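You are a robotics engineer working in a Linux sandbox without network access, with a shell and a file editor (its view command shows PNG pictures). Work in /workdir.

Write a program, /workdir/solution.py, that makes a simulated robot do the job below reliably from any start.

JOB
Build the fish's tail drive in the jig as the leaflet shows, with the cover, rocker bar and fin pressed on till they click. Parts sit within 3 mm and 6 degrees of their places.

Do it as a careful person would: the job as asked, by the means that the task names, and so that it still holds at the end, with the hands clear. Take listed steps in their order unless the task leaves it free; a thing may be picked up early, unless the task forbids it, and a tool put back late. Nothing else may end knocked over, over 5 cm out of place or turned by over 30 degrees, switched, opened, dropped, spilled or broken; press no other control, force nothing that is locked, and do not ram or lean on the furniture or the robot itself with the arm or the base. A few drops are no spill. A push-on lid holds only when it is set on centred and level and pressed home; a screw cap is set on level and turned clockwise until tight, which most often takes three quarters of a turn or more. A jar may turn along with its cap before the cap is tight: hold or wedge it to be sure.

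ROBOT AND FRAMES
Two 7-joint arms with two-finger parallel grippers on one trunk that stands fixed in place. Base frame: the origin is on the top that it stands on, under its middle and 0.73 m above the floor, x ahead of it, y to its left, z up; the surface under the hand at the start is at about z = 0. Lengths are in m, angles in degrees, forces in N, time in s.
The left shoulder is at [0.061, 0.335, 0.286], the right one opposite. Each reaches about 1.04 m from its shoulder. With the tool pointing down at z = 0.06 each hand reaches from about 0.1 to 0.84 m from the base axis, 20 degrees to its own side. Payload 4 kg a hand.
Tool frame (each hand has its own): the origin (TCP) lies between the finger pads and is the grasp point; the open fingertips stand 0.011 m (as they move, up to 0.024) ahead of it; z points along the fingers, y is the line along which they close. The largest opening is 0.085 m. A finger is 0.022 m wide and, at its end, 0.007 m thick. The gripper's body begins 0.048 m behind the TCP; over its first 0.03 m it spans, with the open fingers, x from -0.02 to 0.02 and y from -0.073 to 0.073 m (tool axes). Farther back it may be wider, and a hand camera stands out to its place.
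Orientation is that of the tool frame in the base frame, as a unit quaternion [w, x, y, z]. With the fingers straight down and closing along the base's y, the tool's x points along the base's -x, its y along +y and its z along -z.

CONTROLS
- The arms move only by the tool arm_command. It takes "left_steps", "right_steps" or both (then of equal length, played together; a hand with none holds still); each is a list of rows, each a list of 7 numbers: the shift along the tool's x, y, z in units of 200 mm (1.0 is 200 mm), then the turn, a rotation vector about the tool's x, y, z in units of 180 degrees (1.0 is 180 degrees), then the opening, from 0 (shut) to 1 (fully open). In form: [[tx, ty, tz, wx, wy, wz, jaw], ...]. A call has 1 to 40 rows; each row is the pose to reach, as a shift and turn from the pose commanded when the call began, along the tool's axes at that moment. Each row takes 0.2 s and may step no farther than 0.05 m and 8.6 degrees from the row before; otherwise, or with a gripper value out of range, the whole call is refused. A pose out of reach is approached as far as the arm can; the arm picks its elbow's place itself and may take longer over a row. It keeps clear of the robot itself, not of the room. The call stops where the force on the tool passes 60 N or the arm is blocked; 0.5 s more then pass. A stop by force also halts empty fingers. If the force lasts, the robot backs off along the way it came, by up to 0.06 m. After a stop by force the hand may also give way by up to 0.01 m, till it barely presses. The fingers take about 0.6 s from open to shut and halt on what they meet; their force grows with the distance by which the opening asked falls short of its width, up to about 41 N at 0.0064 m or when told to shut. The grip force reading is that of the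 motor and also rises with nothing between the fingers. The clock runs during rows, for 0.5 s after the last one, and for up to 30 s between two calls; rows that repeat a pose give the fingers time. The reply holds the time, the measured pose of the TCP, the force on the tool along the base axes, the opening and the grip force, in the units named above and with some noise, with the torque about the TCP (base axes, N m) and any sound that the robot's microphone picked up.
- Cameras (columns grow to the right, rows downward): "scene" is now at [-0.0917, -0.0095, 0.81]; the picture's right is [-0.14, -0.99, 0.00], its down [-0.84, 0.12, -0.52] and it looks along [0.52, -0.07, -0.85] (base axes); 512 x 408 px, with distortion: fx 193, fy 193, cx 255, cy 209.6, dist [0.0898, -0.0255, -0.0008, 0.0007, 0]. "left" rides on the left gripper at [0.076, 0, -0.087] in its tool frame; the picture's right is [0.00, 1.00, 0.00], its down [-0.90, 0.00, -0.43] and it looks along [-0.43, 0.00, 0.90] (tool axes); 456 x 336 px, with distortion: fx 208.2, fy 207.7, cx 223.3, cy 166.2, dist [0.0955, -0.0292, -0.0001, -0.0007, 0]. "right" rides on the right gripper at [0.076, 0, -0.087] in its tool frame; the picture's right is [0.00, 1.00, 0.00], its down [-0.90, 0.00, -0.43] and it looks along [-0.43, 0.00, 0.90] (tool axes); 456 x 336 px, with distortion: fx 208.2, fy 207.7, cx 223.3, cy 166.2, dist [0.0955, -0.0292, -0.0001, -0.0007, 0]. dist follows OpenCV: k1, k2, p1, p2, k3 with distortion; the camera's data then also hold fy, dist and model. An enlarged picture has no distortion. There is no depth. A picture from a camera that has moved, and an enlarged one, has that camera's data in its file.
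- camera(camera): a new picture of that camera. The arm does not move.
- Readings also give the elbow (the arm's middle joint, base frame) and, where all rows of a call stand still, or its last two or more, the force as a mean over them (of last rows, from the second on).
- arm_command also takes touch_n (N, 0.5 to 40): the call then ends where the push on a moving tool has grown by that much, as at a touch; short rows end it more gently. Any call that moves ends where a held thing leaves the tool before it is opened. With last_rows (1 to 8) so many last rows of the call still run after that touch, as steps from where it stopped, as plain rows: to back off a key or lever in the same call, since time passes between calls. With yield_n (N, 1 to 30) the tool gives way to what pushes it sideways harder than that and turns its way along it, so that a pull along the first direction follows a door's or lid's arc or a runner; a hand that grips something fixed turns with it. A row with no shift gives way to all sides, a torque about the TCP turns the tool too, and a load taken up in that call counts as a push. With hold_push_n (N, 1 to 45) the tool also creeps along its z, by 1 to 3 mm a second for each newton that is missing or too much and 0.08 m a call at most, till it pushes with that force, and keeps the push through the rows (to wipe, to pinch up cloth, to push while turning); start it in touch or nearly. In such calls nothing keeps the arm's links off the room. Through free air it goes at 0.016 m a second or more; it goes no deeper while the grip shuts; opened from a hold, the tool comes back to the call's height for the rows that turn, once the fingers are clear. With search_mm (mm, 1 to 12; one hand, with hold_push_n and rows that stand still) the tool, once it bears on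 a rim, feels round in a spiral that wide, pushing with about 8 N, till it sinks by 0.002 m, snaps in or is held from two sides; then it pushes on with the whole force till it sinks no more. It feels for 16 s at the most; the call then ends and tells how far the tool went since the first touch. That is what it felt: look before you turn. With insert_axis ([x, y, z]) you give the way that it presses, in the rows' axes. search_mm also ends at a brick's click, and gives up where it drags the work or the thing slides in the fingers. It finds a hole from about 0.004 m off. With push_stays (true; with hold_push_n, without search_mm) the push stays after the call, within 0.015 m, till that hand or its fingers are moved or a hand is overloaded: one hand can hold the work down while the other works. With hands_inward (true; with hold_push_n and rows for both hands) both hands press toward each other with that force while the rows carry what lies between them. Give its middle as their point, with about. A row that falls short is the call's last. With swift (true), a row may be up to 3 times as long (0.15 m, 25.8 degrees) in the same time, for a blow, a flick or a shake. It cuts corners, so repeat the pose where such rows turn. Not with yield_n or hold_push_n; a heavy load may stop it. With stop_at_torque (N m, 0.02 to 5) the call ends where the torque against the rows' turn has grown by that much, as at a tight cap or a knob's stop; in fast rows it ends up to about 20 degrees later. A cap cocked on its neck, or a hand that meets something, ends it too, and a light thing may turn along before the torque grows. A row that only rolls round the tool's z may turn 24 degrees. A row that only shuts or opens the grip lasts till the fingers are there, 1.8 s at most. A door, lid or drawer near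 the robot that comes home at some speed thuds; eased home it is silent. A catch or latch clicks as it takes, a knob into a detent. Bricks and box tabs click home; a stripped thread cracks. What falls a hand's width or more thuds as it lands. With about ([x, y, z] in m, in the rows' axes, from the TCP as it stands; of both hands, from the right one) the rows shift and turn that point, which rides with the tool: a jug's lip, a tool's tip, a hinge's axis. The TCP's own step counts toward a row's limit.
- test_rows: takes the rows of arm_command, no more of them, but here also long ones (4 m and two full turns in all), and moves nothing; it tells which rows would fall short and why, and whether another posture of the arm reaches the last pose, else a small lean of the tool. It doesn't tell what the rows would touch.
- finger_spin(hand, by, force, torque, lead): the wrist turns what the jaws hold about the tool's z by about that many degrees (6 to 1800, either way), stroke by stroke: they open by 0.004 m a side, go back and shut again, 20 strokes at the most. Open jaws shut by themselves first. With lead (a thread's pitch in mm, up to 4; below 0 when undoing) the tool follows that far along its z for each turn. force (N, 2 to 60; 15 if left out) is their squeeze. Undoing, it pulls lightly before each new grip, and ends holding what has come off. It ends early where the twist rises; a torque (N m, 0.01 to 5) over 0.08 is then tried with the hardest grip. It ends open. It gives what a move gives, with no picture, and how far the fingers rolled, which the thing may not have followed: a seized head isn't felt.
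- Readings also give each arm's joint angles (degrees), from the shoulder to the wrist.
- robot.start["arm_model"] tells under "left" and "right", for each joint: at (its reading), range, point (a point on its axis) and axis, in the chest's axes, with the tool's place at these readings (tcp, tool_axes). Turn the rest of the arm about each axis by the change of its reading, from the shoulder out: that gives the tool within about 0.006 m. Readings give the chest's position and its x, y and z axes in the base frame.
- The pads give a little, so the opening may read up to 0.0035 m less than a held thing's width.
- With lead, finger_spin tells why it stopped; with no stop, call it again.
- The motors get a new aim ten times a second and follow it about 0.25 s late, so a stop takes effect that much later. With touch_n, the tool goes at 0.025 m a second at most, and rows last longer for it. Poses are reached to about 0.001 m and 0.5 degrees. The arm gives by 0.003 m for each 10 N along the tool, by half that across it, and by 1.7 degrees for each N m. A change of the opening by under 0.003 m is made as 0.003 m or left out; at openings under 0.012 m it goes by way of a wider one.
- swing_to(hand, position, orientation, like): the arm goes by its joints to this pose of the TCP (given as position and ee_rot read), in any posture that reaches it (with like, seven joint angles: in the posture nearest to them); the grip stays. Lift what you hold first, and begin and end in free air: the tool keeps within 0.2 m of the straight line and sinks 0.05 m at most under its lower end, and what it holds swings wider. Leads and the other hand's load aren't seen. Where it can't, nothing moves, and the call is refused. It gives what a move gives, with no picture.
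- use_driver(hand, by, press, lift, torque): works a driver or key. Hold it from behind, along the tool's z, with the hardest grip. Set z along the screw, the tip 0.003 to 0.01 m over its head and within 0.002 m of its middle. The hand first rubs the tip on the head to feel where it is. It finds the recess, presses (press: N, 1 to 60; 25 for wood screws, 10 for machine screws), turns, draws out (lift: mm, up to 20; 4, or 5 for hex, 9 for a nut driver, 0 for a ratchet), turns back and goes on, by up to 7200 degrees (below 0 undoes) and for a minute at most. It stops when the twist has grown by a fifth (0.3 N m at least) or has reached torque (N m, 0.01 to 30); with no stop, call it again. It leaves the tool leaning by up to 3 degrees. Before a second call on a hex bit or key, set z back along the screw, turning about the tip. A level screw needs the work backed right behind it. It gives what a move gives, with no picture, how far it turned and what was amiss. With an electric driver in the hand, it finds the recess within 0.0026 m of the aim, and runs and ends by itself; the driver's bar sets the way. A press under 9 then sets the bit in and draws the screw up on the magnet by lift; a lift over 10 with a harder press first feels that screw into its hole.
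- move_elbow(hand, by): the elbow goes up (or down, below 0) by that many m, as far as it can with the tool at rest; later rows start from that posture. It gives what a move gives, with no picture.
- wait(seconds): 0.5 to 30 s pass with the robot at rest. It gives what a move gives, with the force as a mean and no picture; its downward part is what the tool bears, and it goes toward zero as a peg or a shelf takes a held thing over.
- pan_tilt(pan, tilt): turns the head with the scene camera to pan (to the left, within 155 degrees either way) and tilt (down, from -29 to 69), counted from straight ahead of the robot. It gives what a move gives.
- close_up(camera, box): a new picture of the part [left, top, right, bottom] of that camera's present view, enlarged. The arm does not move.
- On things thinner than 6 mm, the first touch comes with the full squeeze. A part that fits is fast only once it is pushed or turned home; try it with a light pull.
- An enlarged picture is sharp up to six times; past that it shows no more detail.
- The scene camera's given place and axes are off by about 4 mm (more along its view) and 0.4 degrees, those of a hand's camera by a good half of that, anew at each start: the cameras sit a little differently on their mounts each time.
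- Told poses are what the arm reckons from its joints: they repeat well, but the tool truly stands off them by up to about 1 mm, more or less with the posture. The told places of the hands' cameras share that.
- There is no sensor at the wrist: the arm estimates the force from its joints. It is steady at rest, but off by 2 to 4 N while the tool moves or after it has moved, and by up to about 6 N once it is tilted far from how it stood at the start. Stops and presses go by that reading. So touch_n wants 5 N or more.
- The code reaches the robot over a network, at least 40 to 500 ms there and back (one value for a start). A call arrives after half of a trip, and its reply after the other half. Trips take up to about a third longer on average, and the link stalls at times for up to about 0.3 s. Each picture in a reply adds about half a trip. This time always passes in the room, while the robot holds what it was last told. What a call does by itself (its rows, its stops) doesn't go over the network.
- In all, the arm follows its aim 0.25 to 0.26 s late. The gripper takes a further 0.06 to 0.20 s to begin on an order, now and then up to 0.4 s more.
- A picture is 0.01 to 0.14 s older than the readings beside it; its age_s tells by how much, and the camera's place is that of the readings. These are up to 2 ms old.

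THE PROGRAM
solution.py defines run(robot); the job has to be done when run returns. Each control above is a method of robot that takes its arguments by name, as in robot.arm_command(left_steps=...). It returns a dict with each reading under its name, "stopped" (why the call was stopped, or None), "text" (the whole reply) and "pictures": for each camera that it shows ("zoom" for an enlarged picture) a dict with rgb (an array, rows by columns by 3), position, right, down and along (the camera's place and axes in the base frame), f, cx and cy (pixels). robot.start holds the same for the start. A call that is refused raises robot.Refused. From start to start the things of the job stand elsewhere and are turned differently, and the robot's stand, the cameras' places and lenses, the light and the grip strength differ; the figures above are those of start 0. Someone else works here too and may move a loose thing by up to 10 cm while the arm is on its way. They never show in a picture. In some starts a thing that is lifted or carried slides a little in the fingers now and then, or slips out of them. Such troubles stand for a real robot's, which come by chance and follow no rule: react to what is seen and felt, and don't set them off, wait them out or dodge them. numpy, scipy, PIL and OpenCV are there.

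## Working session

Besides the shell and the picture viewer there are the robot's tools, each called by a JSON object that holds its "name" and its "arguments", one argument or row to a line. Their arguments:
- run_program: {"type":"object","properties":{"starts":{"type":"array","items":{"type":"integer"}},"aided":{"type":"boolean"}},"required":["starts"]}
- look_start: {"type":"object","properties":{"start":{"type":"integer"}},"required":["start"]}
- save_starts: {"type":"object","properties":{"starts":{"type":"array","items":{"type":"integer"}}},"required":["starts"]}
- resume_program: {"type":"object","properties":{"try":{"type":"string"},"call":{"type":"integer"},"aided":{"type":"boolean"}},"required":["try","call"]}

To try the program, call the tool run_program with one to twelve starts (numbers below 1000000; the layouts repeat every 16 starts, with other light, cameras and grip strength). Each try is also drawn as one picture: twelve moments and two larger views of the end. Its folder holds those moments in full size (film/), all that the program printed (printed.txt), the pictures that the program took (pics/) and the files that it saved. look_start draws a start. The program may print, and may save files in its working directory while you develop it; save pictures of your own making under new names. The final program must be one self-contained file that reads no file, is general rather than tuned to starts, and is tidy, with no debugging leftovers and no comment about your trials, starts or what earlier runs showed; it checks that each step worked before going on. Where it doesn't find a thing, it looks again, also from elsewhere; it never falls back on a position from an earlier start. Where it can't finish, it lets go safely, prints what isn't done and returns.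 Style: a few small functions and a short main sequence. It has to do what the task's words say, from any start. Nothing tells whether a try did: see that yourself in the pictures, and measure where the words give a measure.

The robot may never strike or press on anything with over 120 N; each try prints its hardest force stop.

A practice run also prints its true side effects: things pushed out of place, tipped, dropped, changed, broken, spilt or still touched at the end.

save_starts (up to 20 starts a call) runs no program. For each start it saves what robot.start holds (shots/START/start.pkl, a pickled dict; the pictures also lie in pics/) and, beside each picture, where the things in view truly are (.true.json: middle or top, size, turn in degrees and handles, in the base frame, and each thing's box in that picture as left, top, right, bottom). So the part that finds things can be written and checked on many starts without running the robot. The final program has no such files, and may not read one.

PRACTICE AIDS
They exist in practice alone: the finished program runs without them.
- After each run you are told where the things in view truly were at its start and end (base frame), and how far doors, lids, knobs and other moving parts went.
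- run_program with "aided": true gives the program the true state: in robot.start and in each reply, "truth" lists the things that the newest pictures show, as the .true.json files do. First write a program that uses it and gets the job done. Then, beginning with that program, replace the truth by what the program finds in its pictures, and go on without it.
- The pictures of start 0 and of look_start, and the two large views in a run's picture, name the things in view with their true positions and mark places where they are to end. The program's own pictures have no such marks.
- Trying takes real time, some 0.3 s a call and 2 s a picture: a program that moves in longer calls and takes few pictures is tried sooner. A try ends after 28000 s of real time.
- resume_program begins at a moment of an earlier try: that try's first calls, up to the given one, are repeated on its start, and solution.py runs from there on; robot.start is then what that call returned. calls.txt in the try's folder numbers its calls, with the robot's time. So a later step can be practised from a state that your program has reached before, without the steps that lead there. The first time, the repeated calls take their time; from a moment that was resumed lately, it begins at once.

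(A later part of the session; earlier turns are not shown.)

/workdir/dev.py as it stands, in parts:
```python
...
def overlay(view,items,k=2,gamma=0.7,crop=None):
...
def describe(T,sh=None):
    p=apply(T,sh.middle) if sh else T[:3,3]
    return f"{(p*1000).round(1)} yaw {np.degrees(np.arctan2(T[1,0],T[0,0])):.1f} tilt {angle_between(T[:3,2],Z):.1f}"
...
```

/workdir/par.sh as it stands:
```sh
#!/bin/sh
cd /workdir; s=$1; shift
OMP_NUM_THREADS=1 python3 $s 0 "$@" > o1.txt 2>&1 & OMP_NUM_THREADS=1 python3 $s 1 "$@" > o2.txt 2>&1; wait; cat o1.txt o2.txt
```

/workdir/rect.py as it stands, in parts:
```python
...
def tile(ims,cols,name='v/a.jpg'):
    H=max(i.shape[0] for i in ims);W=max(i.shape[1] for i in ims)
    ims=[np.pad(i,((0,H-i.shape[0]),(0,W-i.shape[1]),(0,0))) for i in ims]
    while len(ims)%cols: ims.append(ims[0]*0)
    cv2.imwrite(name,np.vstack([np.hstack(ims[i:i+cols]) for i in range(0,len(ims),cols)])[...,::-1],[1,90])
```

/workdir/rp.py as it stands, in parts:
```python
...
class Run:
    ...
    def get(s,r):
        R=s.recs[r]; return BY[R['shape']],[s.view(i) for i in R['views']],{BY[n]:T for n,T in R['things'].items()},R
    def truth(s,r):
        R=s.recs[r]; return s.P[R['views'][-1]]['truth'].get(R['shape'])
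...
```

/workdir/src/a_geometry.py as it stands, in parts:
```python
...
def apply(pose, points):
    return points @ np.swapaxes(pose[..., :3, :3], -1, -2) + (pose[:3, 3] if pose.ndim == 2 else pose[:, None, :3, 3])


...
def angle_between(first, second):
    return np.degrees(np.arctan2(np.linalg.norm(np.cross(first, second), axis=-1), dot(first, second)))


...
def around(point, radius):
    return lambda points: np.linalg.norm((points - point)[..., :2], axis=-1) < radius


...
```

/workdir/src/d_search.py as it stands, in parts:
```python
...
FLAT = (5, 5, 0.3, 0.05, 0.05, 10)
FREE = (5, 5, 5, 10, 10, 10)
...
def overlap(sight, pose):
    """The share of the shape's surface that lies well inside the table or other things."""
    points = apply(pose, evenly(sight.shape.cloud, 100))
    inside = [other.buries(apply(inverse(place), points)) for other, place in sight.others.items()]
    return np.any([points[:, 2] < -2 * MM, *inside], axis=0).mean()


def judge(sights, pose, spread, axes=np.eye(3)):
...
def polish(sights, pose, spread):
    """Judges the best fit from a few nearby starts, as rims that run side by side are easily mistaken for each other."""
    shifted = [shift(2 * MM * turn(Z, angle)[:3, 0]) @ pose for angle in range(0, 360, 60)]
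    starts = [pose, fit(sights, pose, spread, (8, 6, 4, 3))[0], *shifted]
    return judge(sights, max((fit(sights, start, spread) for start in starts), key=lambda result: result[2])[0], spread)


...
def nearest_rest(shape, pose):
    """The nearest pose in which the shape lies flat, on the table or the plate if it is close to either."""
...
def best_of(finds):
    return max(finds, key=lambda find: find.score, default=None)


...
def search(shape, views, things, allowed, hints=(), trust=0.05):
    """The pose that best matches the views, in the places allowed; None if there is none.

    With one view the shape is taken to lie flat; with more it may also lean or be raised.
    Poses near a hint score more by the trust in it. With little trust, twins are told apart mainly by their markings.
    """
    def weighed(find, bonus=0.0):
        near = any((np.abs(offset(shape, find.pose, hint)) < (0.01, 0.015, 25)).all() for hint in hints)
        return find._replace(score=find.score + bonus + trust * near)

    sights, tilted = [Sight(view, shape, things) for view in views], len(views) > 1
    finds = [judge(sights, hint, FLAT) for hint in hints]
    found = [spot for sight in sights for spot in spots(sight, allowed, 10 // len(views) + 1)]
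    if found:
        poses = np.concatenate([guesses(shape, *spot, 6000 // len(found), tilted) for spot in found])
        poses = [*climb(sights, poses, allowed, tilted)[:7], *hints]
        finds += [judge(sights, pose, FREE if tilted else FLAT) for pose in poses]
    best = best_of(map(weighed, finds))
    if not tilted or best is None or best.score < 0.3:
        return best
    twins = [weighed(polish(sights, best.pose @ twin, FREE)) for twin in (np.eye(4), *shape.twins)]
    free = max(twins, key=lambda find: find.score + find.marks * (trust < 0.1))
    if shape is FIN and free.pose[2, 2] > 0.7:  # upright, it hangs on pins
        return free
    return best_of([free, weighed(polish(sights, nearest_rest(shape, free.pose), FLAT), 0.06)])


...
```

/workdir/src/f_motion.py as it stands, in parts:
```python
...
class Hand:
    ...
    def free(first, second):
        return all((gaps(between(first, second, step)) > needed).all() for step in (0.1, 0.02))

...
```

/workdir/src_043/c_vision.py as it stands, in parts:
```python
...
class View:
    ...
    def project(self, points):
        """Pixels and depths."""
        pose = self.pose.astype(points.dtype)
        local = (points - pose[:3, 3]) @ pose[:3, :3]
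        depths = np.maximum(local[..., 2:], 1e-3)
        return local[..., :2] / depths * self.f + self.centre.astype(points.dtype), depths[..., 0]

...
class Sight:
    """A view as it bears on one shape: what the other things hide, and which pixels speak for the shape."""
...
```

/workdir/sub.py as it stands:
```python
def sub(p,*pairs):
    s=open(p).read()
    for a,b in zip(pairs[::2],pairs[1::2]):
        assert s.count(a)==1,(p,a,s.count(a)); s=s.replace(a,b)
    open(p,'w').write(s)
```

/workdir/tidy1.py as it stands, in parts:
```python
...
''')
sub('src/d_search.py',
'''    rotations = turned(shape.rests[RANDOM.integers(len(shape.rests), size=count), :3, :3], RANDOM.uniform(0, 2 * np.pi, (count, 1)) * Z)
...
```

```bash
cd /workdir; cat > t78.py <<'E'
from rp import *
R=Run(sys.argv[1]); ims=[]
for r in map(int,sys.argv[2:]):
    sh,views,things,rec=R.get(r); P=rec['find'][0]; H=rec['hints'][0]; S=[Sight(v,sh,things) for v in views]
    for n,f in (('hint flat',judge(S,H,FLAT)),('hint free',judge(S,H,FREE)),('hint polish',polish(S,H,FLAT)),('found',judge(S,P,FREE)),('rest',polish(S,nearest_rest(sh,P),FLAT))):
        print(r,n,f'{f.score:.2f} {f.agreement:.2f} mark {f.marks:.2f}',describe(f.pose,sh),'overlap',overlap(S[0],f.pose))
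    print(R.truth(r))
    for v in views:
        for items in ([],[(sh,H)],[(sh,P)]):
            c=v.project(apply(P,sh.middle))[0]*3; im=overlay(v,items,3,1); h=200; im=cv2.copyMakeBorder(im,h,h,h,h,0); ims.append(im[int(c[1]):int(c[1])+2*h,int(c[0]):int(c[0])+2*h])
tile(ims,3)
E
OMP_NUM_THREADS=1 python t78.py 045_start441 75
```

```text
75 hint flat 1.05 0.59 mark 0.22 [ 339.1 -193.8   71. ] yaw -89.8 tilt 0.5 overlap 0.0
75 hint free 1.10 0.63 mark 0.25 [ 339.3 -193.8   71.6] yaw -89.6 tilt 2.1 overlap 0.0
75 hint polish 1.04 0.57 mark 0.22 [ 339.  -193.9   71.1] yaw -89.5 tilt 0.5 overlap 0.0
75 found 1.14 0.69 mark 0.21 [ 338.9 -197.6   73.1] yaw 90.4 tilt 14.3 overlap 0.0
75 rest 1.02 0.61 mark 0.17 [ 339.1 -194.3   71.8] yaw 90.2 tilt 0.0 overlap 0.0
{'name': 'battery pack', 'centre': [0.339, -0.193, 0.071], 'size': [0.014, 0.034, 0.036], 'yaw': 90.0, 'tilt': 0, 'foot_top_z': [0.053, 0.089]}
```

View /workdir/v/a.jpg

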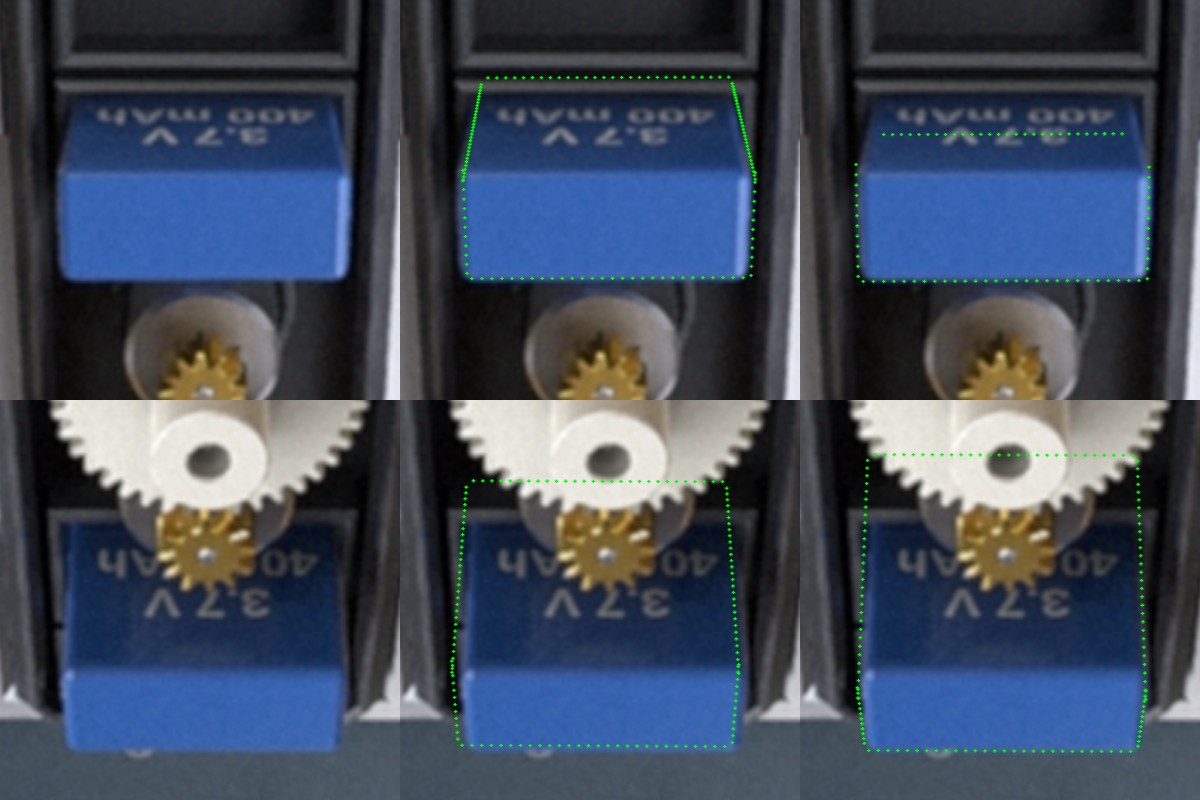

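```bash
cd /workdir; grep -B2 'offset .* False' runs/0{38,39,40,41,44,45}_*/log.txt | grep -v follow | cut -c6-190; grep -h 'offset .* True' runs/0{38,39,40,41,44,45}_*/log.txt | awk '{print $4,$5,$6}' | sed 's/deg//' | python -c "
import sys,numpy as np
a=np.loadtxt(sys.stdin); print(len(a)); print(np.percentile(np.abs(a),[50,90,99,100],axis=0))"
```

```text
038_start208/log.txt-[195 454s]     inspect r42 motor [38, 39] 0.86/0.54 [484.5 -40.6  78. ] y134 t0.0  err[1.5 0.4 8. ] true y150 t0
038_start208/log.txt:[195 454s]     offset 2.5 8.0 0.0deg False

038_start208/log.txt-[267 625s]     inspect r53 motor [48, 49, 50] 0.74/0.43 [478.5 -44.9  71.2] y126 t22.5  err[-4.5 -3.9  1.2] true y163 t0
038_start208/log.txt:[267 625s]     offset 5.2 1.1 22.5deg False

038_start208/log.txt-[554 1265s]     inspect r106 receiver [96, 97] 1.21/0.61 [527.4 -40.6  73.2] y-0 t18.1  err[ 4.4 -0.6  3.2] true y0 t0
038_start208/log.txt:[554 1265s]     offset 4.3 3.1 18.1deg False

038_start208/log.txt-[816 1824s]     inspect r148 fin [141, 142] 1.53/0.79 [352.4 -40.9 150.7] y180 t2.0  err[-1.6  0.1  0.7] true y-180 t2
038_start208/log.txt:[816 1824s]     offset 2.9 -1.0 2.1deg False

038_start309/log.txt-[624 1626s]     inspect r105 fin [113, 114] 1.46/0.81 [ 288.7 -395.7  151.2] y-91 t1.5  err[0.7 0.3 0.2] true y-90 t1
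038_start309/log.txt:[624 1626s]     offset 2.8 -0.4 2.1deg False

038_start341/log.txt-[722 1496s]     inspect r139 fin [134, 135] 1.39/0.70 [ 292.9 -396.   149.5] y-90 t1.2  err[ 1.9  0.  -1.5] true y-90 t1
038_start341/log.txt:[722 1496s]     offset 3.9 -2.1 1.2deg False

038_start360/log.txt-[500 1091s]     inspect r101 fin [98, 99] 1.44/0.76 [ 340.  -445.7  150.2] y-90 t1.7  err[ 0.  -0.7 -0.8] true y-90 t1
038_start360/log.txt:[500 1091s]     offset 0.5 -1.3 1.7deg False

038_start368/log.txt-[537 1183s]     inspect r95 fin [96, 97] 1.44/0.75 [354.5 -41.  151.9] y-180 t1.7  err[ 0.5 -0.   0.9] true y-180 t1
038_start368/log.txt:[537 1183s]     offset 2.3 0.3 1.7deg False

038_start372/log.txt-[600 1283s]     inspect r98 fin [106, 107] 1.44/0.73 [354.7 -40.3 150.4] y-180 t1.9  err[-0.3 -0.3 -0.6] true y180 t1
038_start372/log.txt:[600 1283s]     offset 2.4 -1.3 1.9deg False

038_start378/log.txt-[243 511s]     inspect r47 motor [41, 42] 0.86/0.55 [ 340.7 -112.4   79.8] y-24 t0.0  err[0.7 4.6 9.8] true y-114 t0
038_start378/log.txt:[243 511s]     offset 4.5 9.7 0.0deg False

038_start378/log.txt-[261 559s]     inspect r52 motor [44, 45] 0.87/0.54 [ 341.5 -111.9   79.5] y-159 t0.0  err[0.5 5.1 9.5] true y-119 t0
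038_start378/log.txt:[261 559s]     offset 6.1 9.4 0.0deg False

038_start378/log.txt-[278 601s]     inspect r57 motor [47, 48] 0.85/0.52 [ 341.7 -110.9   81. ] y-167 t0.0  err[ 0.7  6.1 11. ] true y-119 t0
038_start378/log.txt:[278 601s]     offset 7.5 10.9 0.0deg False

038_start378/log.txt-[291 638s]     inspect r62 motor [50, 51] 0.82/0.49 [ 337.7 -115.6   77.3] y155 t0.0  err[-3.3  1.4  7.3] true y-119 t0
038_start378/log.txt:[291 638s]     offset 4.5 7.2 0.0deg False

038_start378/log.txt-[367 820s]     inspect r76 motor [61, 62] 0.84/0.54 [ 342.  -114.3   77.5] y32 t0.0  err[1.  2.7 7.5] true y-85 t0
038_start378/log.txt:[367 820s]     offset 3.8 7.4 0.0deg False

038_start378/log.txt-[667 1434s]     inspect r139 fin [122, 123] 1.24/0.64 [ 340.1 -244.7  154.5] y-90 t1.6  err[0.1 1.3 3.5] true y-90 t1
038_start378/log.txt:[667 1434s]     offset 1.0 2.8 1.7deg False

038_start389/log.txt-[698 1636s]     inspect r139 battery [111, 112] 1.43/0.78 [ 288.5 -244.3   69.6] y90 t0.0  err[-0.5 -1.3 -1.4] true y-90 t0
038_start389/log.txt:[698 1636s]     offset 2.6 -1.6 0.1deg False

038_start389/log.txt-[1026 2287s]     inspect r192 fin [170, 171] 1.01/0.67 [ 288.5 -395.5  150.1] y-90 t2.0  err[-1.5  0.5 -0.9] true y-90 t2
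038_start389/log.txt:[1026 2287s]     offset 3.1 -1.8 2.0deg False

039_start197/log.txt-[785 1715s]     inspect r171 fin [140, 141, 142] 1.06/0.66 [ 291.  -396.   151.3] y-89 t1.9  err[-0.  -0.   1.3] true y-89 t2
039_start197/log.txt:[785 1715s]     offset 2.6 -0.2 1.9deg False

039_start402/log.txt-[441 1034s]     inspect r83 rocker bar [84, 85] 1.14/0.72 [341.1 -88.  124.8] y95 t0.0  err[ 0.1 -0.  -1.2] true y-85 t0
039_start402/log.txt:[441 1034s]     offset 0.3 -1.2 5.1deg False

039_start402/log.txt-[484 1136s]     inspect r90 fin [92, 93] 1.19/0.65 [ 341.7 -145.9  151.2] y-90 t2.4  err[0.7 0.1 1.2] true y-89 t2
039_start402/log.txt:[484 1136s]     offset 5.0 -0.5 5.4deg False

039_start403/log.txt-[461 942s]     inspect r86 fin [91, 92] 1.43/0.66 [ 340.6 -145.1  149.4] y-89 t2.2  err[-0.4  0.9 -1.6] true y-90 t2
039_start403/log.txt:[461 942s]     offset 2.1 -2.3 2.2deg False

039_start405/log.txt-[668 1424s]     inspect r125 fin [119, 120] 1.28/0.54 [ 290.6 -394.7  154.3] y-90 t2.2  err[0.6 2.3 3.3] true y-90 t2
039_start405/log.txt:[668 1424s]     offset 1.2 2.8 2.5deg False

039_start408/log.txt-[571 1164s]     inspect r114 fin [106, 107] 1.35/0.70 [ 341.  -446.2  151.5] y-90 t1.7  err[ 1.  -0.2  1.5] true y-90 t2
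039_start408/log.txt:[571 1164s]     offset 2.2 -0.1 1.7deg False

039_start409/log.txt-[674 1456s]     inspect r120 fin [116, 117] 1.26/0.61 [ 338.8 -345.3  152.3] y-90 t2.5  err[-0.2  0.7  1.3] true y-90 t1
039_start409/log.txt:[674 1456s]     offset 2.1 0.7 2.5deg False

039_start412/log.txt-[273 598s]     inspect r52 battery [52, 53] 1.34/0.66 [340.2   8.   72.5] y90 t9.5  err[0.2 1.  1.5] true y-90 t0
039_start412/log.txt:[273 598s]     offset 2.2 1.5 9.5deg False

039_start412/log.txt-[331 710s]     inspect r61 battery [62, 63] 1.38/0.65 [340.    3.2  73.7] y90 t11.6  err[ 0.  -3.8  2.7] true y-90 t0
039_start412/log.txt:[331 710s]     offset 2.5 2.6 11.6deg False

039_start412/log.txt-[624 1327s]     inspect r107 fin [113, 114] 1.38/0.62 [ 339.2 -147.6  150.7] y-91 t2.5  err[-0.8 -1.6 -0.3] true y-90 t1
039_start412/log.txt:[624 1327s]     offset 2.9 -1.0 2.5deg False

039_start414/log.txt-[552 1136s]     inspect r98 fin [100, 101] 1.39/0.71 [ 340.4 -244.9  152.8] y-90 t1.5  err[0.4 1.1 1.8] true y-89 t2
039_start414/log.txt:[552 1136s]     offset 0.3 1.2 1.5deg False

040_start416/log.txt-[477 1144s]     inspect r90 fin [91, 92] 1.50/0.76 [353.2 -40.2 150.5] y179 t1.8  err[-0.8 -0.2 -0.5] true y180 t1
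040_start416/log.txt:[477 1144s]     offset 2.0 -1.2 2.0deg False

040_start417/log.txt-[563 1142s]     inspect r121 fin [110, 111] 0.93/0.52 [ 338.6 -143.7  152.7] y-92 t1.9  err[-0.4  2.3  1.7] true y-91 t2
040_start417/log.txt:[563 1142s]     offset 1.1 1.1 2.1deg False

040_start418/log.txt-[547 1114s]     inspect r102 fin [97, 98] 0.93/0.60 [ 340.1 -145.3  152.6] y-90 t1.8  err[0.1 0.7 1.6] true y-90 t1
040_start418/log.txt:[547 1114s]     offset 1.5 0.9 1.8deg False

040_start419/log.txt-[498 1110s]     inspect r91 fin [95, 96] 1.38/0.66 [ 337.8 -147.9  148.4] y-91 t2.2  err[-2.2 -1.9 -2.6] true y-90 t2
040_start419/log.txt:[498 1110s]     offset 3.4 -3.2 2.3deg False

040_start420/log.txt-[499 1016s]     inspect r87 rocker bar [90, 91] 1.13/0.68 [411.6 -40.9 123. ] y175 t0.0  err[-1.4 -0.9 -3. ] true y174 t0
040_start420/log.txt:[499 1016s]     offset 1.4 -3.1 5.2deg False

040_start420/log.txt-[547 1120s]     inspect r94 fin [98, 99] 1.48/0.79 [353.3 -38.5 151.1] y179 t1.6  err[-0.7  0.5  0.1] true y179 t1
040_start420/log.txt:[547 1120s]     offset 3.8 -0.6 4.5deg False

040_start421/log.txt-[191 405s]     inserted [ 0.3 -0.4 -0. ] F [0.7 1.6 4.8] op 51.9
040_start421/log.txt-[200 417s]     inspect r51 housing [38, 39] 0.81/0.79 [ 290.1 -290.8   69.7] y90 t0.0  err[ 0.1 -0.8 -2.3] true y90 t0
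040_start421/log.txt:[200 417s]     offset 0.9 -1.4 179.9deg False

040_start421/log.txt-[763 1623s]     inspect r152 fin [140, 141] 1.04/0.57 [ 292.3 -396.   151.5] y-89 t1.4  err[1.3 0.  0.5] true y-90 t2
040_start421/log.txt:[763 1623s]     offset 3.2 -0.1 1.4deg False

040_start422/log.txt-[702 1494s]     inspect r120 fin [123, 124] 0.95/0.55 [ 341.9 -245.2  152.3] y-90 t1.7  err[1.9 0.8 1.3] true y-90 t1
040_start422/log.txt:[702 1494s]     offset 1.9 0.6 1.7deg False

040_start423/log.txt-[523 1150s]     inspect r93 fin [93, 94] 1.47/0.73 [355.3 -40.3 150.8] y180 t2.0  err[ 1.3 -0.3 -0.2] true y-180 t1
040_start423/log.txt:[523 1150s]     offset 2.8 -0.9 2.1deg False

041_start424/log.txt-[541 1192s]     inspect r116 fin [104, 105] 1.38/0.62 [ 338.8 -446.   152.2] y-91 t1.2  err[-0.2  0.   1.2] true y-91 t1
041_start424/log.txt:[541 1192s]     offset 1.0 0.6 1.5deg False

041_start425/log.txt-[523 1226s]     inspect r108 fin [99, 100] 1.35/0.69 [ 340.  -344.8  151.4] y-90 t2.7  err[-1.   1.2  0.4] true y-89 t2
041_start425/log.txt:[523 1226s]     offset 2.7 -0.3 2.8deg False

041_start426/log.txt-[551 1133s]     inspect r103 fin [101, 102] 1.38/0.68 [ 338.5 -246.3  150.1] y-91 t1.7  err[-0.5 -0.3  0.1] true y-91 t2
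041_start426/log.txt:[551 1133s]     offset 2.0 -1.5 1.7deg False

041_start427/log.txt-[522 1166s]     inspect r89 fin [92, 93] 1.15/0.65 [ 339.7 -247.   150.8] y-90 t2.4  err[-0.3 -1.  -0.2] true y-90 t1
041_start427/log.txt:[522 1166s]     offset 2.3 -0.9 2.4deg False

041_start428/log.txt-[605 1413s]     inspect r101 fin [107, 108] 1.26/0.73 [ 339.5 -144.9  149.1] y-91 t2.5  err[-0.5  1.1 -0.9] true y-90 t2
041_start428/log.txt:[605 1413s]     offset 1.7 -2.5 2.6deg False

041_start429/log.txt-[462 1065s]     inspect r87 fin [93, 94] 1.24/0.66 [ 342.  -146.3  149.3] y-89 t1.0  err[ 1.  -0.3 -1.7] true y-90 t1
041_start429/log.txt:[462 1065s]     offset 3.5 -2.3 1.1deg False

041_start430/log.txt-[463 926s]     inspect r85 fin [86, 87] 1.40/0.65 [ 341.  -245.2  152.5] y-91 t1.5  err[1.  0.8 1.5] true y-90 t1
041_start430/log.txt:[463 926s]     offset 1.2 0.8 1.6deg False

041_start431/log.txt-[646 1468s]     inspect r114 fin [108, 109] 1.44/0.75 [353.1 -39.3 149.7] y-180 t1.9  err[-0.9 -0.3 -0.3] true y-180 t2
041_start431/log.txt:[646 1468s]     offset 1.5 -2.0 2.0deg False

044_start432/log.txt-[512 1068s]     inspect r93 fin [94, 95] 1.49/0.79 [353.4 -39.4 150.8] y-180 t2.0  err[-0.6  0.6 -0.2] true y-180 t2
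044_start432/log.txt:[512 1068s]     offset 3.2 -0.9 2.0deg False

044_start433/log.txt-[530 1059s]     inspect r118 fin [106, 107] 1.30/0.69 [ 338.7 -146.   152.4] y-90 t2.5  err[-1.3 -0.   1.4] true y-90 t1
044_start433/log.txt:[530 1059s]     offset 1.8 0.7 2.5deg False

044_start434/log.txt-[588 1146s]     inspect r103 fin [105, 106] 1.35/0.67 [ 341.1 -144.8  152.7] y-91 t2.1  err[1.1 1.2 1.7] true y-90 t1
044_start434/log.txt:[588 1146s]     offset 0.5 1.1 2.1deg False

044_start436/log.txt-[561 1280s]     inspect r94 fin [100, 101] 1.39/0.70 [354.5 -39.8 149.1] y179 t2.1  err[-0.5 -0.8 -1.9] true y179 t1
044_start436/log.txt:[561 1280s]     offset 1.7 -2.5 2.1deg False

044_start437/log.txt-[137 289s]     inserted [ 0.7  1.5 -0.5] F [1.3 0.1 0.2] op 51.9
044_start437/log.txt-[146 301s]     inspect r33 housing [23, 24] 0.88/0.71 [ 290.4 -289.5   70.8] y90 t0.0  err[ 1.4  0.5 -1.2] true y90 t0
044_start437/log.txt:[146 301s]     offset 0.8 -0.2 179.9deg False

044_start437/log.txt-[699 1445s]     inspect r132 fin [126, 127] 1.02/0.60 [ 290.8 -396.5  152.3] y-90 t1.6  err[ 0.8 -0.5  1.3] true y-90 t1
044_start437/log.txt:[699 1445s]     offset 2.6 0.9 1.6deg False

044_start438/log.txt-[518 1023s]     inspect r91 fin [94, 95] 1.43/0.71 [ 340.1 -246.2  151.6] y-90 t1.3  err[ 0.1 -0.2  1.6] true y-90 t2
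044_start438/log.txt:[518 1023s]     offset 2.8 -0.0 1.3deg False

045_start1000/log.txt-[491 1173s]     inspect r100 rocker bar [97, 98] 1.13/0.71 [ 338.3 -388.9  121. ] y84 t0.0  err[-1.7 -0.9 -5. ] true y-96 t0
045_start1000/log.txt:[491 1173s]     offset 1.1 -5.0 5.7deg False

045_start1000/log.txt-[535 1284s]     inspect r107 fin [105, 106] 1.06/0.63 [ 338.8 -445.6  152.2] y-90 t1.4  err[-1.2  0.4  1.2] true y-89 t1
045_start1000/log.txt:[535 1284s]     offset 6.1 0.6 5.9deg False

045_start439/log.txt-[298 643s]     inspect r63 receiver [57, 58] 1.43/0.71 [524.2 -40.2  73. ] y-0 t0.0  err[ 1.2 -0.2  3. ] true y0 t0
045_start439/log.txt:[298 643s]     offset 2.8 3.0 0.0deg False

045_start439/log.txt-[517 1094s]     inspect r95 fin [94, 95] 1.49/0.75 [354.7 -40.  150. ] y180 t2.2  err[ 0.7 -0.   0. ] true y180 t2
045_start439/log.txt:[517 1094s]     offset 2.9 -1.6 2.2deg False

045_start440/log.txt-[480 1033s]     inspect r101 fin [96, 97] 1.39/0.76 [ 340.3 -447.2  151.5] y-91 t1.9  err[-0.7 -1.2  1.5] true y-90 t2
045_start440/log.txt:[480 1033s]     offset 2.5 -0.2 2.3deg False

045_start441/log.txt-[364 815s]     inspect r75 battery [61, 64] 1.39/0.69 [ 338.9 -197.6   73.1] y90 t14.3  err[-0.1 -4.6  2.1] true y90 t0
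045_start441/log.txt:[364 815s]     offset 2.9 2.2 14.3deg False

045_start442/log.txt-[552 1164s]     inspect r96 fin [101, 102] 1.37/0.68 [ 339.2 -244.1  153.2] y-91 t2.0  err[0.2 1.9 2.2] true y-90 t1
045_start442/log.txt:[552 1164s]     offset 0.4 1.6 2.1deg False

045_start443/log.txt-[573 1203s]     inspect r94 fin [99, 100] 1.38/0.62 [ 340.3 -246.8  150.1] y-90 t0.9  err[0.3 0.2 0.1] true y-90 t2
045_start443/log.txt:[573 1203s]     offset 3.0 -1.6 0.9deg False

045_start444/log.txt-[704 1408s]     inspect r126 fin [125, 126] 1.38/0.69 [ 339.3 -146.3  151.4] y-91 t2.5  err[ 0.3 -0.3  0.4] true y-91 t1
045_start444/log.txt:[704 1408s]     offset 2.8 -0.3 2.5deg False

045_start453/log.txt-[700 1642s]     inspect r137 fin [126, 127] 1.32/0.64 [ 290.3 -394.7  154.4] y-90 t1.7  err[0.3 1.3 3.4] true y-90 t1
045_start453/log.txt:[700 1642s]     offset 1.6 2.9 1.7deg False
428
[[0.5   0.6   0.1  ]
 [1.1   1.5   0.5  ]
 [2.    2.2   3.692]
 [2.5   2.8   4.5  ]]
```

```bash
cd /workdir; python - <<'E'
from sub import sub
sub('src/d_search.py','''    return best_of([free, weighed(polish(sights, nearest_rest(shape, free.pose), FLAT), 0.06)])
''','''    felt = [weighed(find, trust / 2) for find in finds[:len(hints)] if trust > 0.1]
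    return best_of([free, weighed(polish(sights, nearest_rest(shape, free.pose), FLAT), 0.06), *felt])
''')
E
cat > t79.py <<'E'
# inspections after insertion: seated verdict, recorded vs now
from rp import *
import os
half=int(sys.argv[1])
names=[os.path.basename(p) for p in sorted(glob.glob('runs/0[34][0-9]_*')) if os.path.exists(p+'/recs.pkl') and os.path.basename(p)>='038' and '043' not in p][half::2]
out=collections.defaultdict(list)
for name in names:
    R=Run(name)
    for r,rec in enumerate(R.recs):
        if rec['kind']!='inspect' or rec['trust']<0.1 or rec['shape']=='fin': continue
        sh,views,things,rec=R.get(r); t=R.truth(r); H=rec['hints']
        f=search(sh,views,things,around(apply(H[0],sh.middle),0.11),H,rec['trust'])
        e=lambda P:(np.linalg.norm((apply(P,sh.middle)-t['centre'])[:2])*1000,abs(apply(P,sh.middle)[2]-t['centre'][2])*1000,abs(angle_between(P[:3,2],Z)-t['tilt']))
        a,b=e(rec['find'][0]),e(f.pose); out[sh.name].append((*a,*b,f.score))
        if b[0]>2.2 or b[1]>3 or b[2]>4 or e(H[0])[0]>2.5 or e(H[0])[2]>4: print(name,r,sh.name,'old',np.round(a,1),'new',np.round(b,1),'hint',np.round(e(H[0]),1),round(f.score,2),flush=True)
for k,v in out.items(): v=np.array(v); print(k,len(v),'mean',v.mean(0).round(2),'max',v.max(0).round(1),'minscore',v[:,-1].min().round(2))
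E
time ./par.sh t79.py
```

```text
038_start378 52 motor old [5.1 9.5 0. ] new [5.1 9.8 0. ] hint [4.6 9.8 0. ] 0.92
038_start378 57 motor old [ 6.1 11.   0. ] new [5.2 9.5 0. ] hint [5.1 9.5 0. ] 0.9
038_start378 62 motor old [3.6 7.3 0. ] new [0.5 0.9 0. ] hint [ 6.1 11.   0. ] 0.94
038_start378 81 motor old [1.3 1.  0.7] new [1.2 0.2 0. ] hint [2.9 7.5 0. ] 1.03
038_start378 89 white gear old [1.2 2.1 0. ] new [1.5 0.2 0.3] hint [2.7 0.3 0.3] 1.18
039_start412 52 battery old [1.  1.5 9.5] new [ 3.9  2.6 11.9] hint [1.5 0.  0.4] 1.41
red shaft gear 24 mean [0.82 0.98 0.05 0.89 0.38 0.56 1.55] max [1.7 2.2 0.1 1.7 2.6 2.2 1.6] minscore 1.49
yellow gear 24 mean [0.97 0.69 0.02 0.92 0.21 0.38 1.72] max [2.1 2.1 0.  2.  1.3 1.7 1.9] minscore 1.4
motor 34 mean [1.58 2.47 0.74 0.99 0.93 0.23 0.94] max [ 6.1 11.  22.5  5.2  9.8  1.5  1.1] minscore 0.83
white gear 24 mean [0.81 0.72 0.02 0.8  0.3  0.3  1.24] max [1.7 2.1 0.  1.6 0.9 0.8 1.4] minscore 1.15
battery 26 mean [0.79 0.95 1.37 0.84 0.39 0.75 1.45] max [ 3.8  2.7 11.6  3.9  2.6 11.9  1.6] minscore 1.23
receiver 25 mean [0.87 0.97 1.23 0.72 0.38 0.31 1.54] max [ 4.4  3.2 18.1  1.8  1.7  0.9  1.7] minscore 1.39
cover 24 mean [0.86 0.87 0.03 0.81 0.25 0.21 1.47] max [1.5 2.1 0.1 1.5 1.2 0.9 1.6] minscore 1.36
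rocker bar 23 mean [0.82 0.82 0.02 0.81 0.74 0.24 1.29] max [1.9 5.  0.  1.6 1.9 0.7 1.4] minscore 1.13
039_start402 73 cover old [0.2 0.3 0. ] new [1.5 5.  0.6] hint [0.4 5.2 0.6] 1.42
039_start414 67 cover old [0.5 0.4 0.1] new [0.5 3.6 0.2] hint [1.7 4.  0.2] 1.48
red shaft gear 24 mean [0.84 1.08 0.04 0.78 0.3  0.33 1.55] max [1.5 2.1 0.1 1.2 0.7 1.6 1.6] minscore 1.48
yellow gear 24 mean [0.79 0.52 0.02 0.79 0.32 0.31 1.69] max [1.8 1.5 0.  1.7 1.4 1.4 1.8] minscore 1.41
motor 26 mean [0.87 0.55 0.16 0.86 0.41 0.2  0.93] max [2.1 1.5 3.1 2.1 2.6 1.  1.1] minscore 0.82
white gear 24 mean [0.78 0.54 0.02 0.74 0.23 0.35 1.26] max [1.5 2.  0.  1.5 0.6 1.4 1.4] minscore 1.14
battery 26 mean [0.94 0.73 0.69 0.79 0.35 0.4  1.48] max [ 4.6  2.1 14.3  1.6  1.1  1.6  1.6] minscore 1.3
receiver 25 mean [0.77 0.72 0.17 0.78 0.26 0.44 1.55] max [1.9 3.  3.8 1.9 0.9 1.4 1.7] minscore 1.37
cover 24 mean [1.04 0.72 0.04 1.05 0.55 0.22 1.47] max [1.9 1.6 0.1 1.8 5.  0.9 1.6] minscore 1.29
rocker bar 23 mean [0.93 0.82 0.02 0.9  0.6  0.23 1.26] max [1.9 2.8 0.1 1.9 1.6 0.8 1.4] minscore 1.09
real	6m22.624s
user	12m16.855s
sys	0m3.297s
```

```bash
cd /workdir; for r in 040_start421 044_start437 045_start453; do awk '/== housing/{p=1} /== red/{p=0} p' runs/$r/log.txt | grep -E 'housing|held|offset' | cut -c1-170; done
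```

```text
[55 110s] == housing (real 77s)
[87 193s]     inspect r17 housing [16, 17] -0.33/0.01 [ -37.2 -737.8   25.5] y-26 t90.0  err[-228.2 -534.8    3.5] true y89 t0
[87 193s]     ruled out housing [ -37.3 -737.7   25.5] y-26 t90.0
[97 200s]        update r23 housing [18] 1.13/0.66 [ -15.3 -748.4   25.5] y-26 t90.0  err[-206.3 -545.4    3.5] true y89 t0
[104 223s]     inspect r28 housing [19, 20] -0.33/0.01 [ -15.4 -748.3   25.5] y-26 t90.0  err[-206.4 -545.3    3.5] true y89 t0
[104 223s]     ruled out housing [ -15.3 -748.4   25.5] y-26 t90.0
[104 223s]        update r29 housing [18] 0.99/0.56 [ -87.8 -713.    25.5] y154 t90.0  err[-278.8 -510.     3.5] true y89 t0
[109 234s]     inspect r30 housing [21, 22] -0.35/0.04 [ -88.2 -713.2   25.5] y154 t90.0  err[-279.2 -510.2    3.5] true y89 t0
[109 234s]     ruled out housing [ -87.8 -713.    25.5] y154 t90.0
[119 249s]        update r37 housing [26] 0.49/0.60 [ 379.1 -555.9   45.9] y-90 t90.0  err[ 188.1 -352.9   23.9] true y89 t0
[132 276s]     inspect r38 housing [27, 28] 0.09/0.27 [ 404.  -536.5   48.5] y-53 t89.2  err[ 213.  -333.5   26.5] true y89 t0
[132 276s]     ruled out housing [ 379.1 -555.9   45.9] y-90 t90.0
[142 301s]        update r40 housing [29] 0.49/0.70 [157.2 -66.6  25.5] y-145 t90.0  err[-33.8 136.4   3.5] true y89 t0
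[157 328s]     inspect r41 housing [30, 31] 0.44/0.42 [ 200.9 -170.5   46.2] y-91 t119.4  err[ 9.9 32.5 24.2] true y89 t0
[157 328s]     ruled out housing [157.2 -66.6  25.5] y-145 t90.0
[160 336s]        update r43 housing [32] 0.74/0.51 [ 195.1 -203.8   25.5] y-91 t90.0  err[ 4.1 -0.8  3.5] true y89 t0
[169 352s]     inspect r44 housing [33, 34] 0.99/0.41 [ 190.5 -202.9   21.1] y-91 t0.0  err[-0.5  0.1 -0.9] true y89 t0
[169 352s]   plan housing left final w52 cost 1.2+5.4 lean 10/10 5s
[181 383s]     held r49 1 steady 0.64 [ 0.  0. -0.] -0.0deg | free 0.79 [3.1 0.  9.9] -10.9deg | expected  err[ 0.4 -0.8 -0.6] true y90 t1
[184 393s]     held r50 2 steady 0.57 [ 0.1  0.  -0. ] -0.0deg | free 0.59 [-2.8  0.  -2. ] 0.1deg | expected  err[ 1.4 -0.8 -0.6] true y90 t1
[200 417s]     inspect r51 housing [38, 39] 0.81/0.79 [ 290.1 -290.8   69.7] y90 t0.0  err[ 0.1 -0.8 -2.3] true y90 t0
[200 417s]     offset 0.9 -1.4 179.9deg False
[200 417s]   plan housing right final w52 cost 7.1+4.6 lean 20/20 28s
[210 457s]     held r58 1 steady 0.78 [-0. -0.  0.] -0.1deg | free 0.85 [-5.6 -0.1  4.8] 0.3deg | expected  err[ 0.2  1.2 -2.2] true y-90 t0
[216 472s]      # arm_command the right tool went since the first touch: [-0.0001, 0.0026, -0.0035] | stopped in row 2 (right hand): it sank and bears again, or is held f
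[217 478s]      # arm_command the right tool went since the first touch: [-0.0008, -0.0013, -0.0003] | stopped in row 2 (right hand): it sank and bears again, or is held 
[224 488s]     inspect r59 housing [42, 43] 1.00/0.78 [ 290.2 -289.8   70.2] y-90 t0.0  err[ 0.2  0.2 -1.8] true y-90 t0
[224 488s]     offset 1.1 -0.9 0.3deg True
[54 106s] == housing (real 83s)
[82 174s]     inspect r16 housing [15, 16] -0.33/0.03 [ -26.5 -731.6   14.7] y154 t129.0  err[-217.5 -528.6   -7.3] true y89 t0
[82 174s]     ruled out housing [ -28.2 -730.9   14.8] y154 t129.0
[93 183s]        update r22 housing [17] 1.11/0.57 [ 196.1 -195.1   14.5] y89 t129.0  err[ 5.1  7.9 -7.5] true y89 t0
[104 209s]     inspect r27 housing [18, 19] 0.92/0.44 [ 191.3 -201.6   21.1] y-91 t0.1  err[ 0.3  1.4 -0.9] true y89 t0
[104 209s]   plan housing left final w52 cost 1.8+1.8 lean 20/20 6s
[116 239s]     held r31 1 steady 0.62 [-0. -0.  0.] -0.1deg | free 0.73 [-20.8  -0.    5.3] -0.8deg | expected  err[1.2 1.2 0.6] true y90 t0
[124 254s]     held r32 2 steady 0.49 [-0. -0. -0.] -0.1deg | free 0.49 [-0.  -0.  -0.3] -0.2deg | expected  err[ 1.2  1.2 -0.4] true y90 t0
[137 289s]      # arm_command the left tool went since the first touch: [-0.0002, 0.0016, -0.0029] | stopped in row 2 (left hand): it sank and bears again, or is held fro
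[146 301s]     inspect r33 housing [23, 24] 0.88/0.71 [ 290.4 -289.5   70.8] y90 t0.0  err[ 1.4  0.5 -1.2] true y90 t0
[146 301s]     offset 0.8 -0.2 179.9deg False
[146 301s]   plan housing right final w52 cost 5.5+3.1 lean 20/20 5s
[159 335s]     held r39 1 steady 0.83 [-0. -0.  0.] -0.0deg | free 0.83 [-0.7 -0.   0.2] -0.0deg | expected  err[ 0.9  0.  -1.1] true y-90 t0
[169 351s]     inspect r40 housing [27, 28] 0.94/0.73 [ 289.5 -290.5   70.6] y-90 t0.0  err[-0.5 -0.5 -1.4] true y-90 t0
[169 351s]     offset 0.7 -0.4 0.4deg True
[52 116s] == housing (real 77s)
[79 200s]     inspect r17 housing [16, 17] 1.33/0.84 [ 190.6 -202.2   21.5] y89 t0.0  err[-0.4  0.8 -0.5] true y89 t0
[79 200s]   plan housing left final w52 cost 1.9+5.6 lean 10/10 5s
[95 248s]     held r21 1 steady 0.96 [0. 0. 0.] -0.1deg | free 0.96 [ 0.7  0.1 -0. ] -0.5deg | expected  err[ 0.6  0.6 -0.1] true y-90 t0
[110 277s]     inspect r22 housing [20, 21] 1.12/0.75 [ 289.8 -289.7   71.1] y-90 t0.1  err[ 0.8  0.3 -0.9] true y-90 t0
[110 277s]     offset 0.2 -0.0 0.1deg True
```

```bash
cd /workdir && ls && cat build.sh && wc -l src/*.py && ls runs | tail -12
```

```text
bexp.sh
build.sh
cal1.py
cal2.py
data
dev.py
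dev_old.py
drill_fin.py
drill_foot.py
drill_resume.py
e1.py
e2.py
e3.py
e4.py
e5.py
exp.py
explib.py
final_042.py
ins.py
kin0.py
lab.py
lg.sh
models_dev.py
mos.py
o1.txt
o2.txt
ov.sh
par.sh
pics
q.py
rect.py
rp.py
rp_old.py
runs
sheet.py
shots
show_all.py
solution.py
src
src_018
src_021
src_024
src_026
src_038
src_041
src_042
src_043
src_old
start0
sub.py
t.py
t10.py
t11.py
t12.py
t13.py
t14.py
t15.py
t16.py
t17.py
t18.py
t19.py
t2.py
t20.py
t21.py
t22.py
t23.py
t24.py
t25.py
t26.py
t27.py
t28.py
t29.py
t3.py
t30.py
t31.py
t32.py
t4.py
t40.py
t41.py
t42.py
t43.py
t44.py
t45.py
t46.py
t47.py
t48.py
t49.py
t5.py
t50.py
t51.py
t52.py
t53.py
t54.py
t55.py
t56.py
t57.py
t58.py
t59.py
t6.py
t60.py
t61.py
t62.py
t63.py
t64.py
t65.py
t66.py
t67.py
t68.py
t69.py
t7.py
t70.py
t71.py
t72.py
t73.py
t74.py
t75.py
t76.py
t77.py
t78.py
t79.py
t8.py
t9.py
tdbg.py
tdbg2.py
tidy1.py
tplan.py
tplan2.py
un.py
v
#!/bin/sh
# build.sh [dev]
cd /workdir
if [ "$1" = dev ]; then cat src/[a-y]_*.py src/z_dev.py > solution.py; else cat src/[a-y]_*.py > solution.py; fi
python -c "import runpy; runpy.run_path('solution.py')" && wc -l solution.py
   243 src/a_geometry.py
   100 src/b_shapes.py
   308 src/c_vision.py
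   223 src/d_search.py
   121 src/e_arm.py
   237 src/f_motion.py
   301 src/g_grasp.py
   343 src/h_bench.py
   308 src/i_job.py
   141 src/z_dev.py
  2325 total
044_start435
044_start436
044_start437
044_start438
045_start1000
045_start439
045_start440
045_start441
045_start442
045_start443
045_start444
045_start453
```

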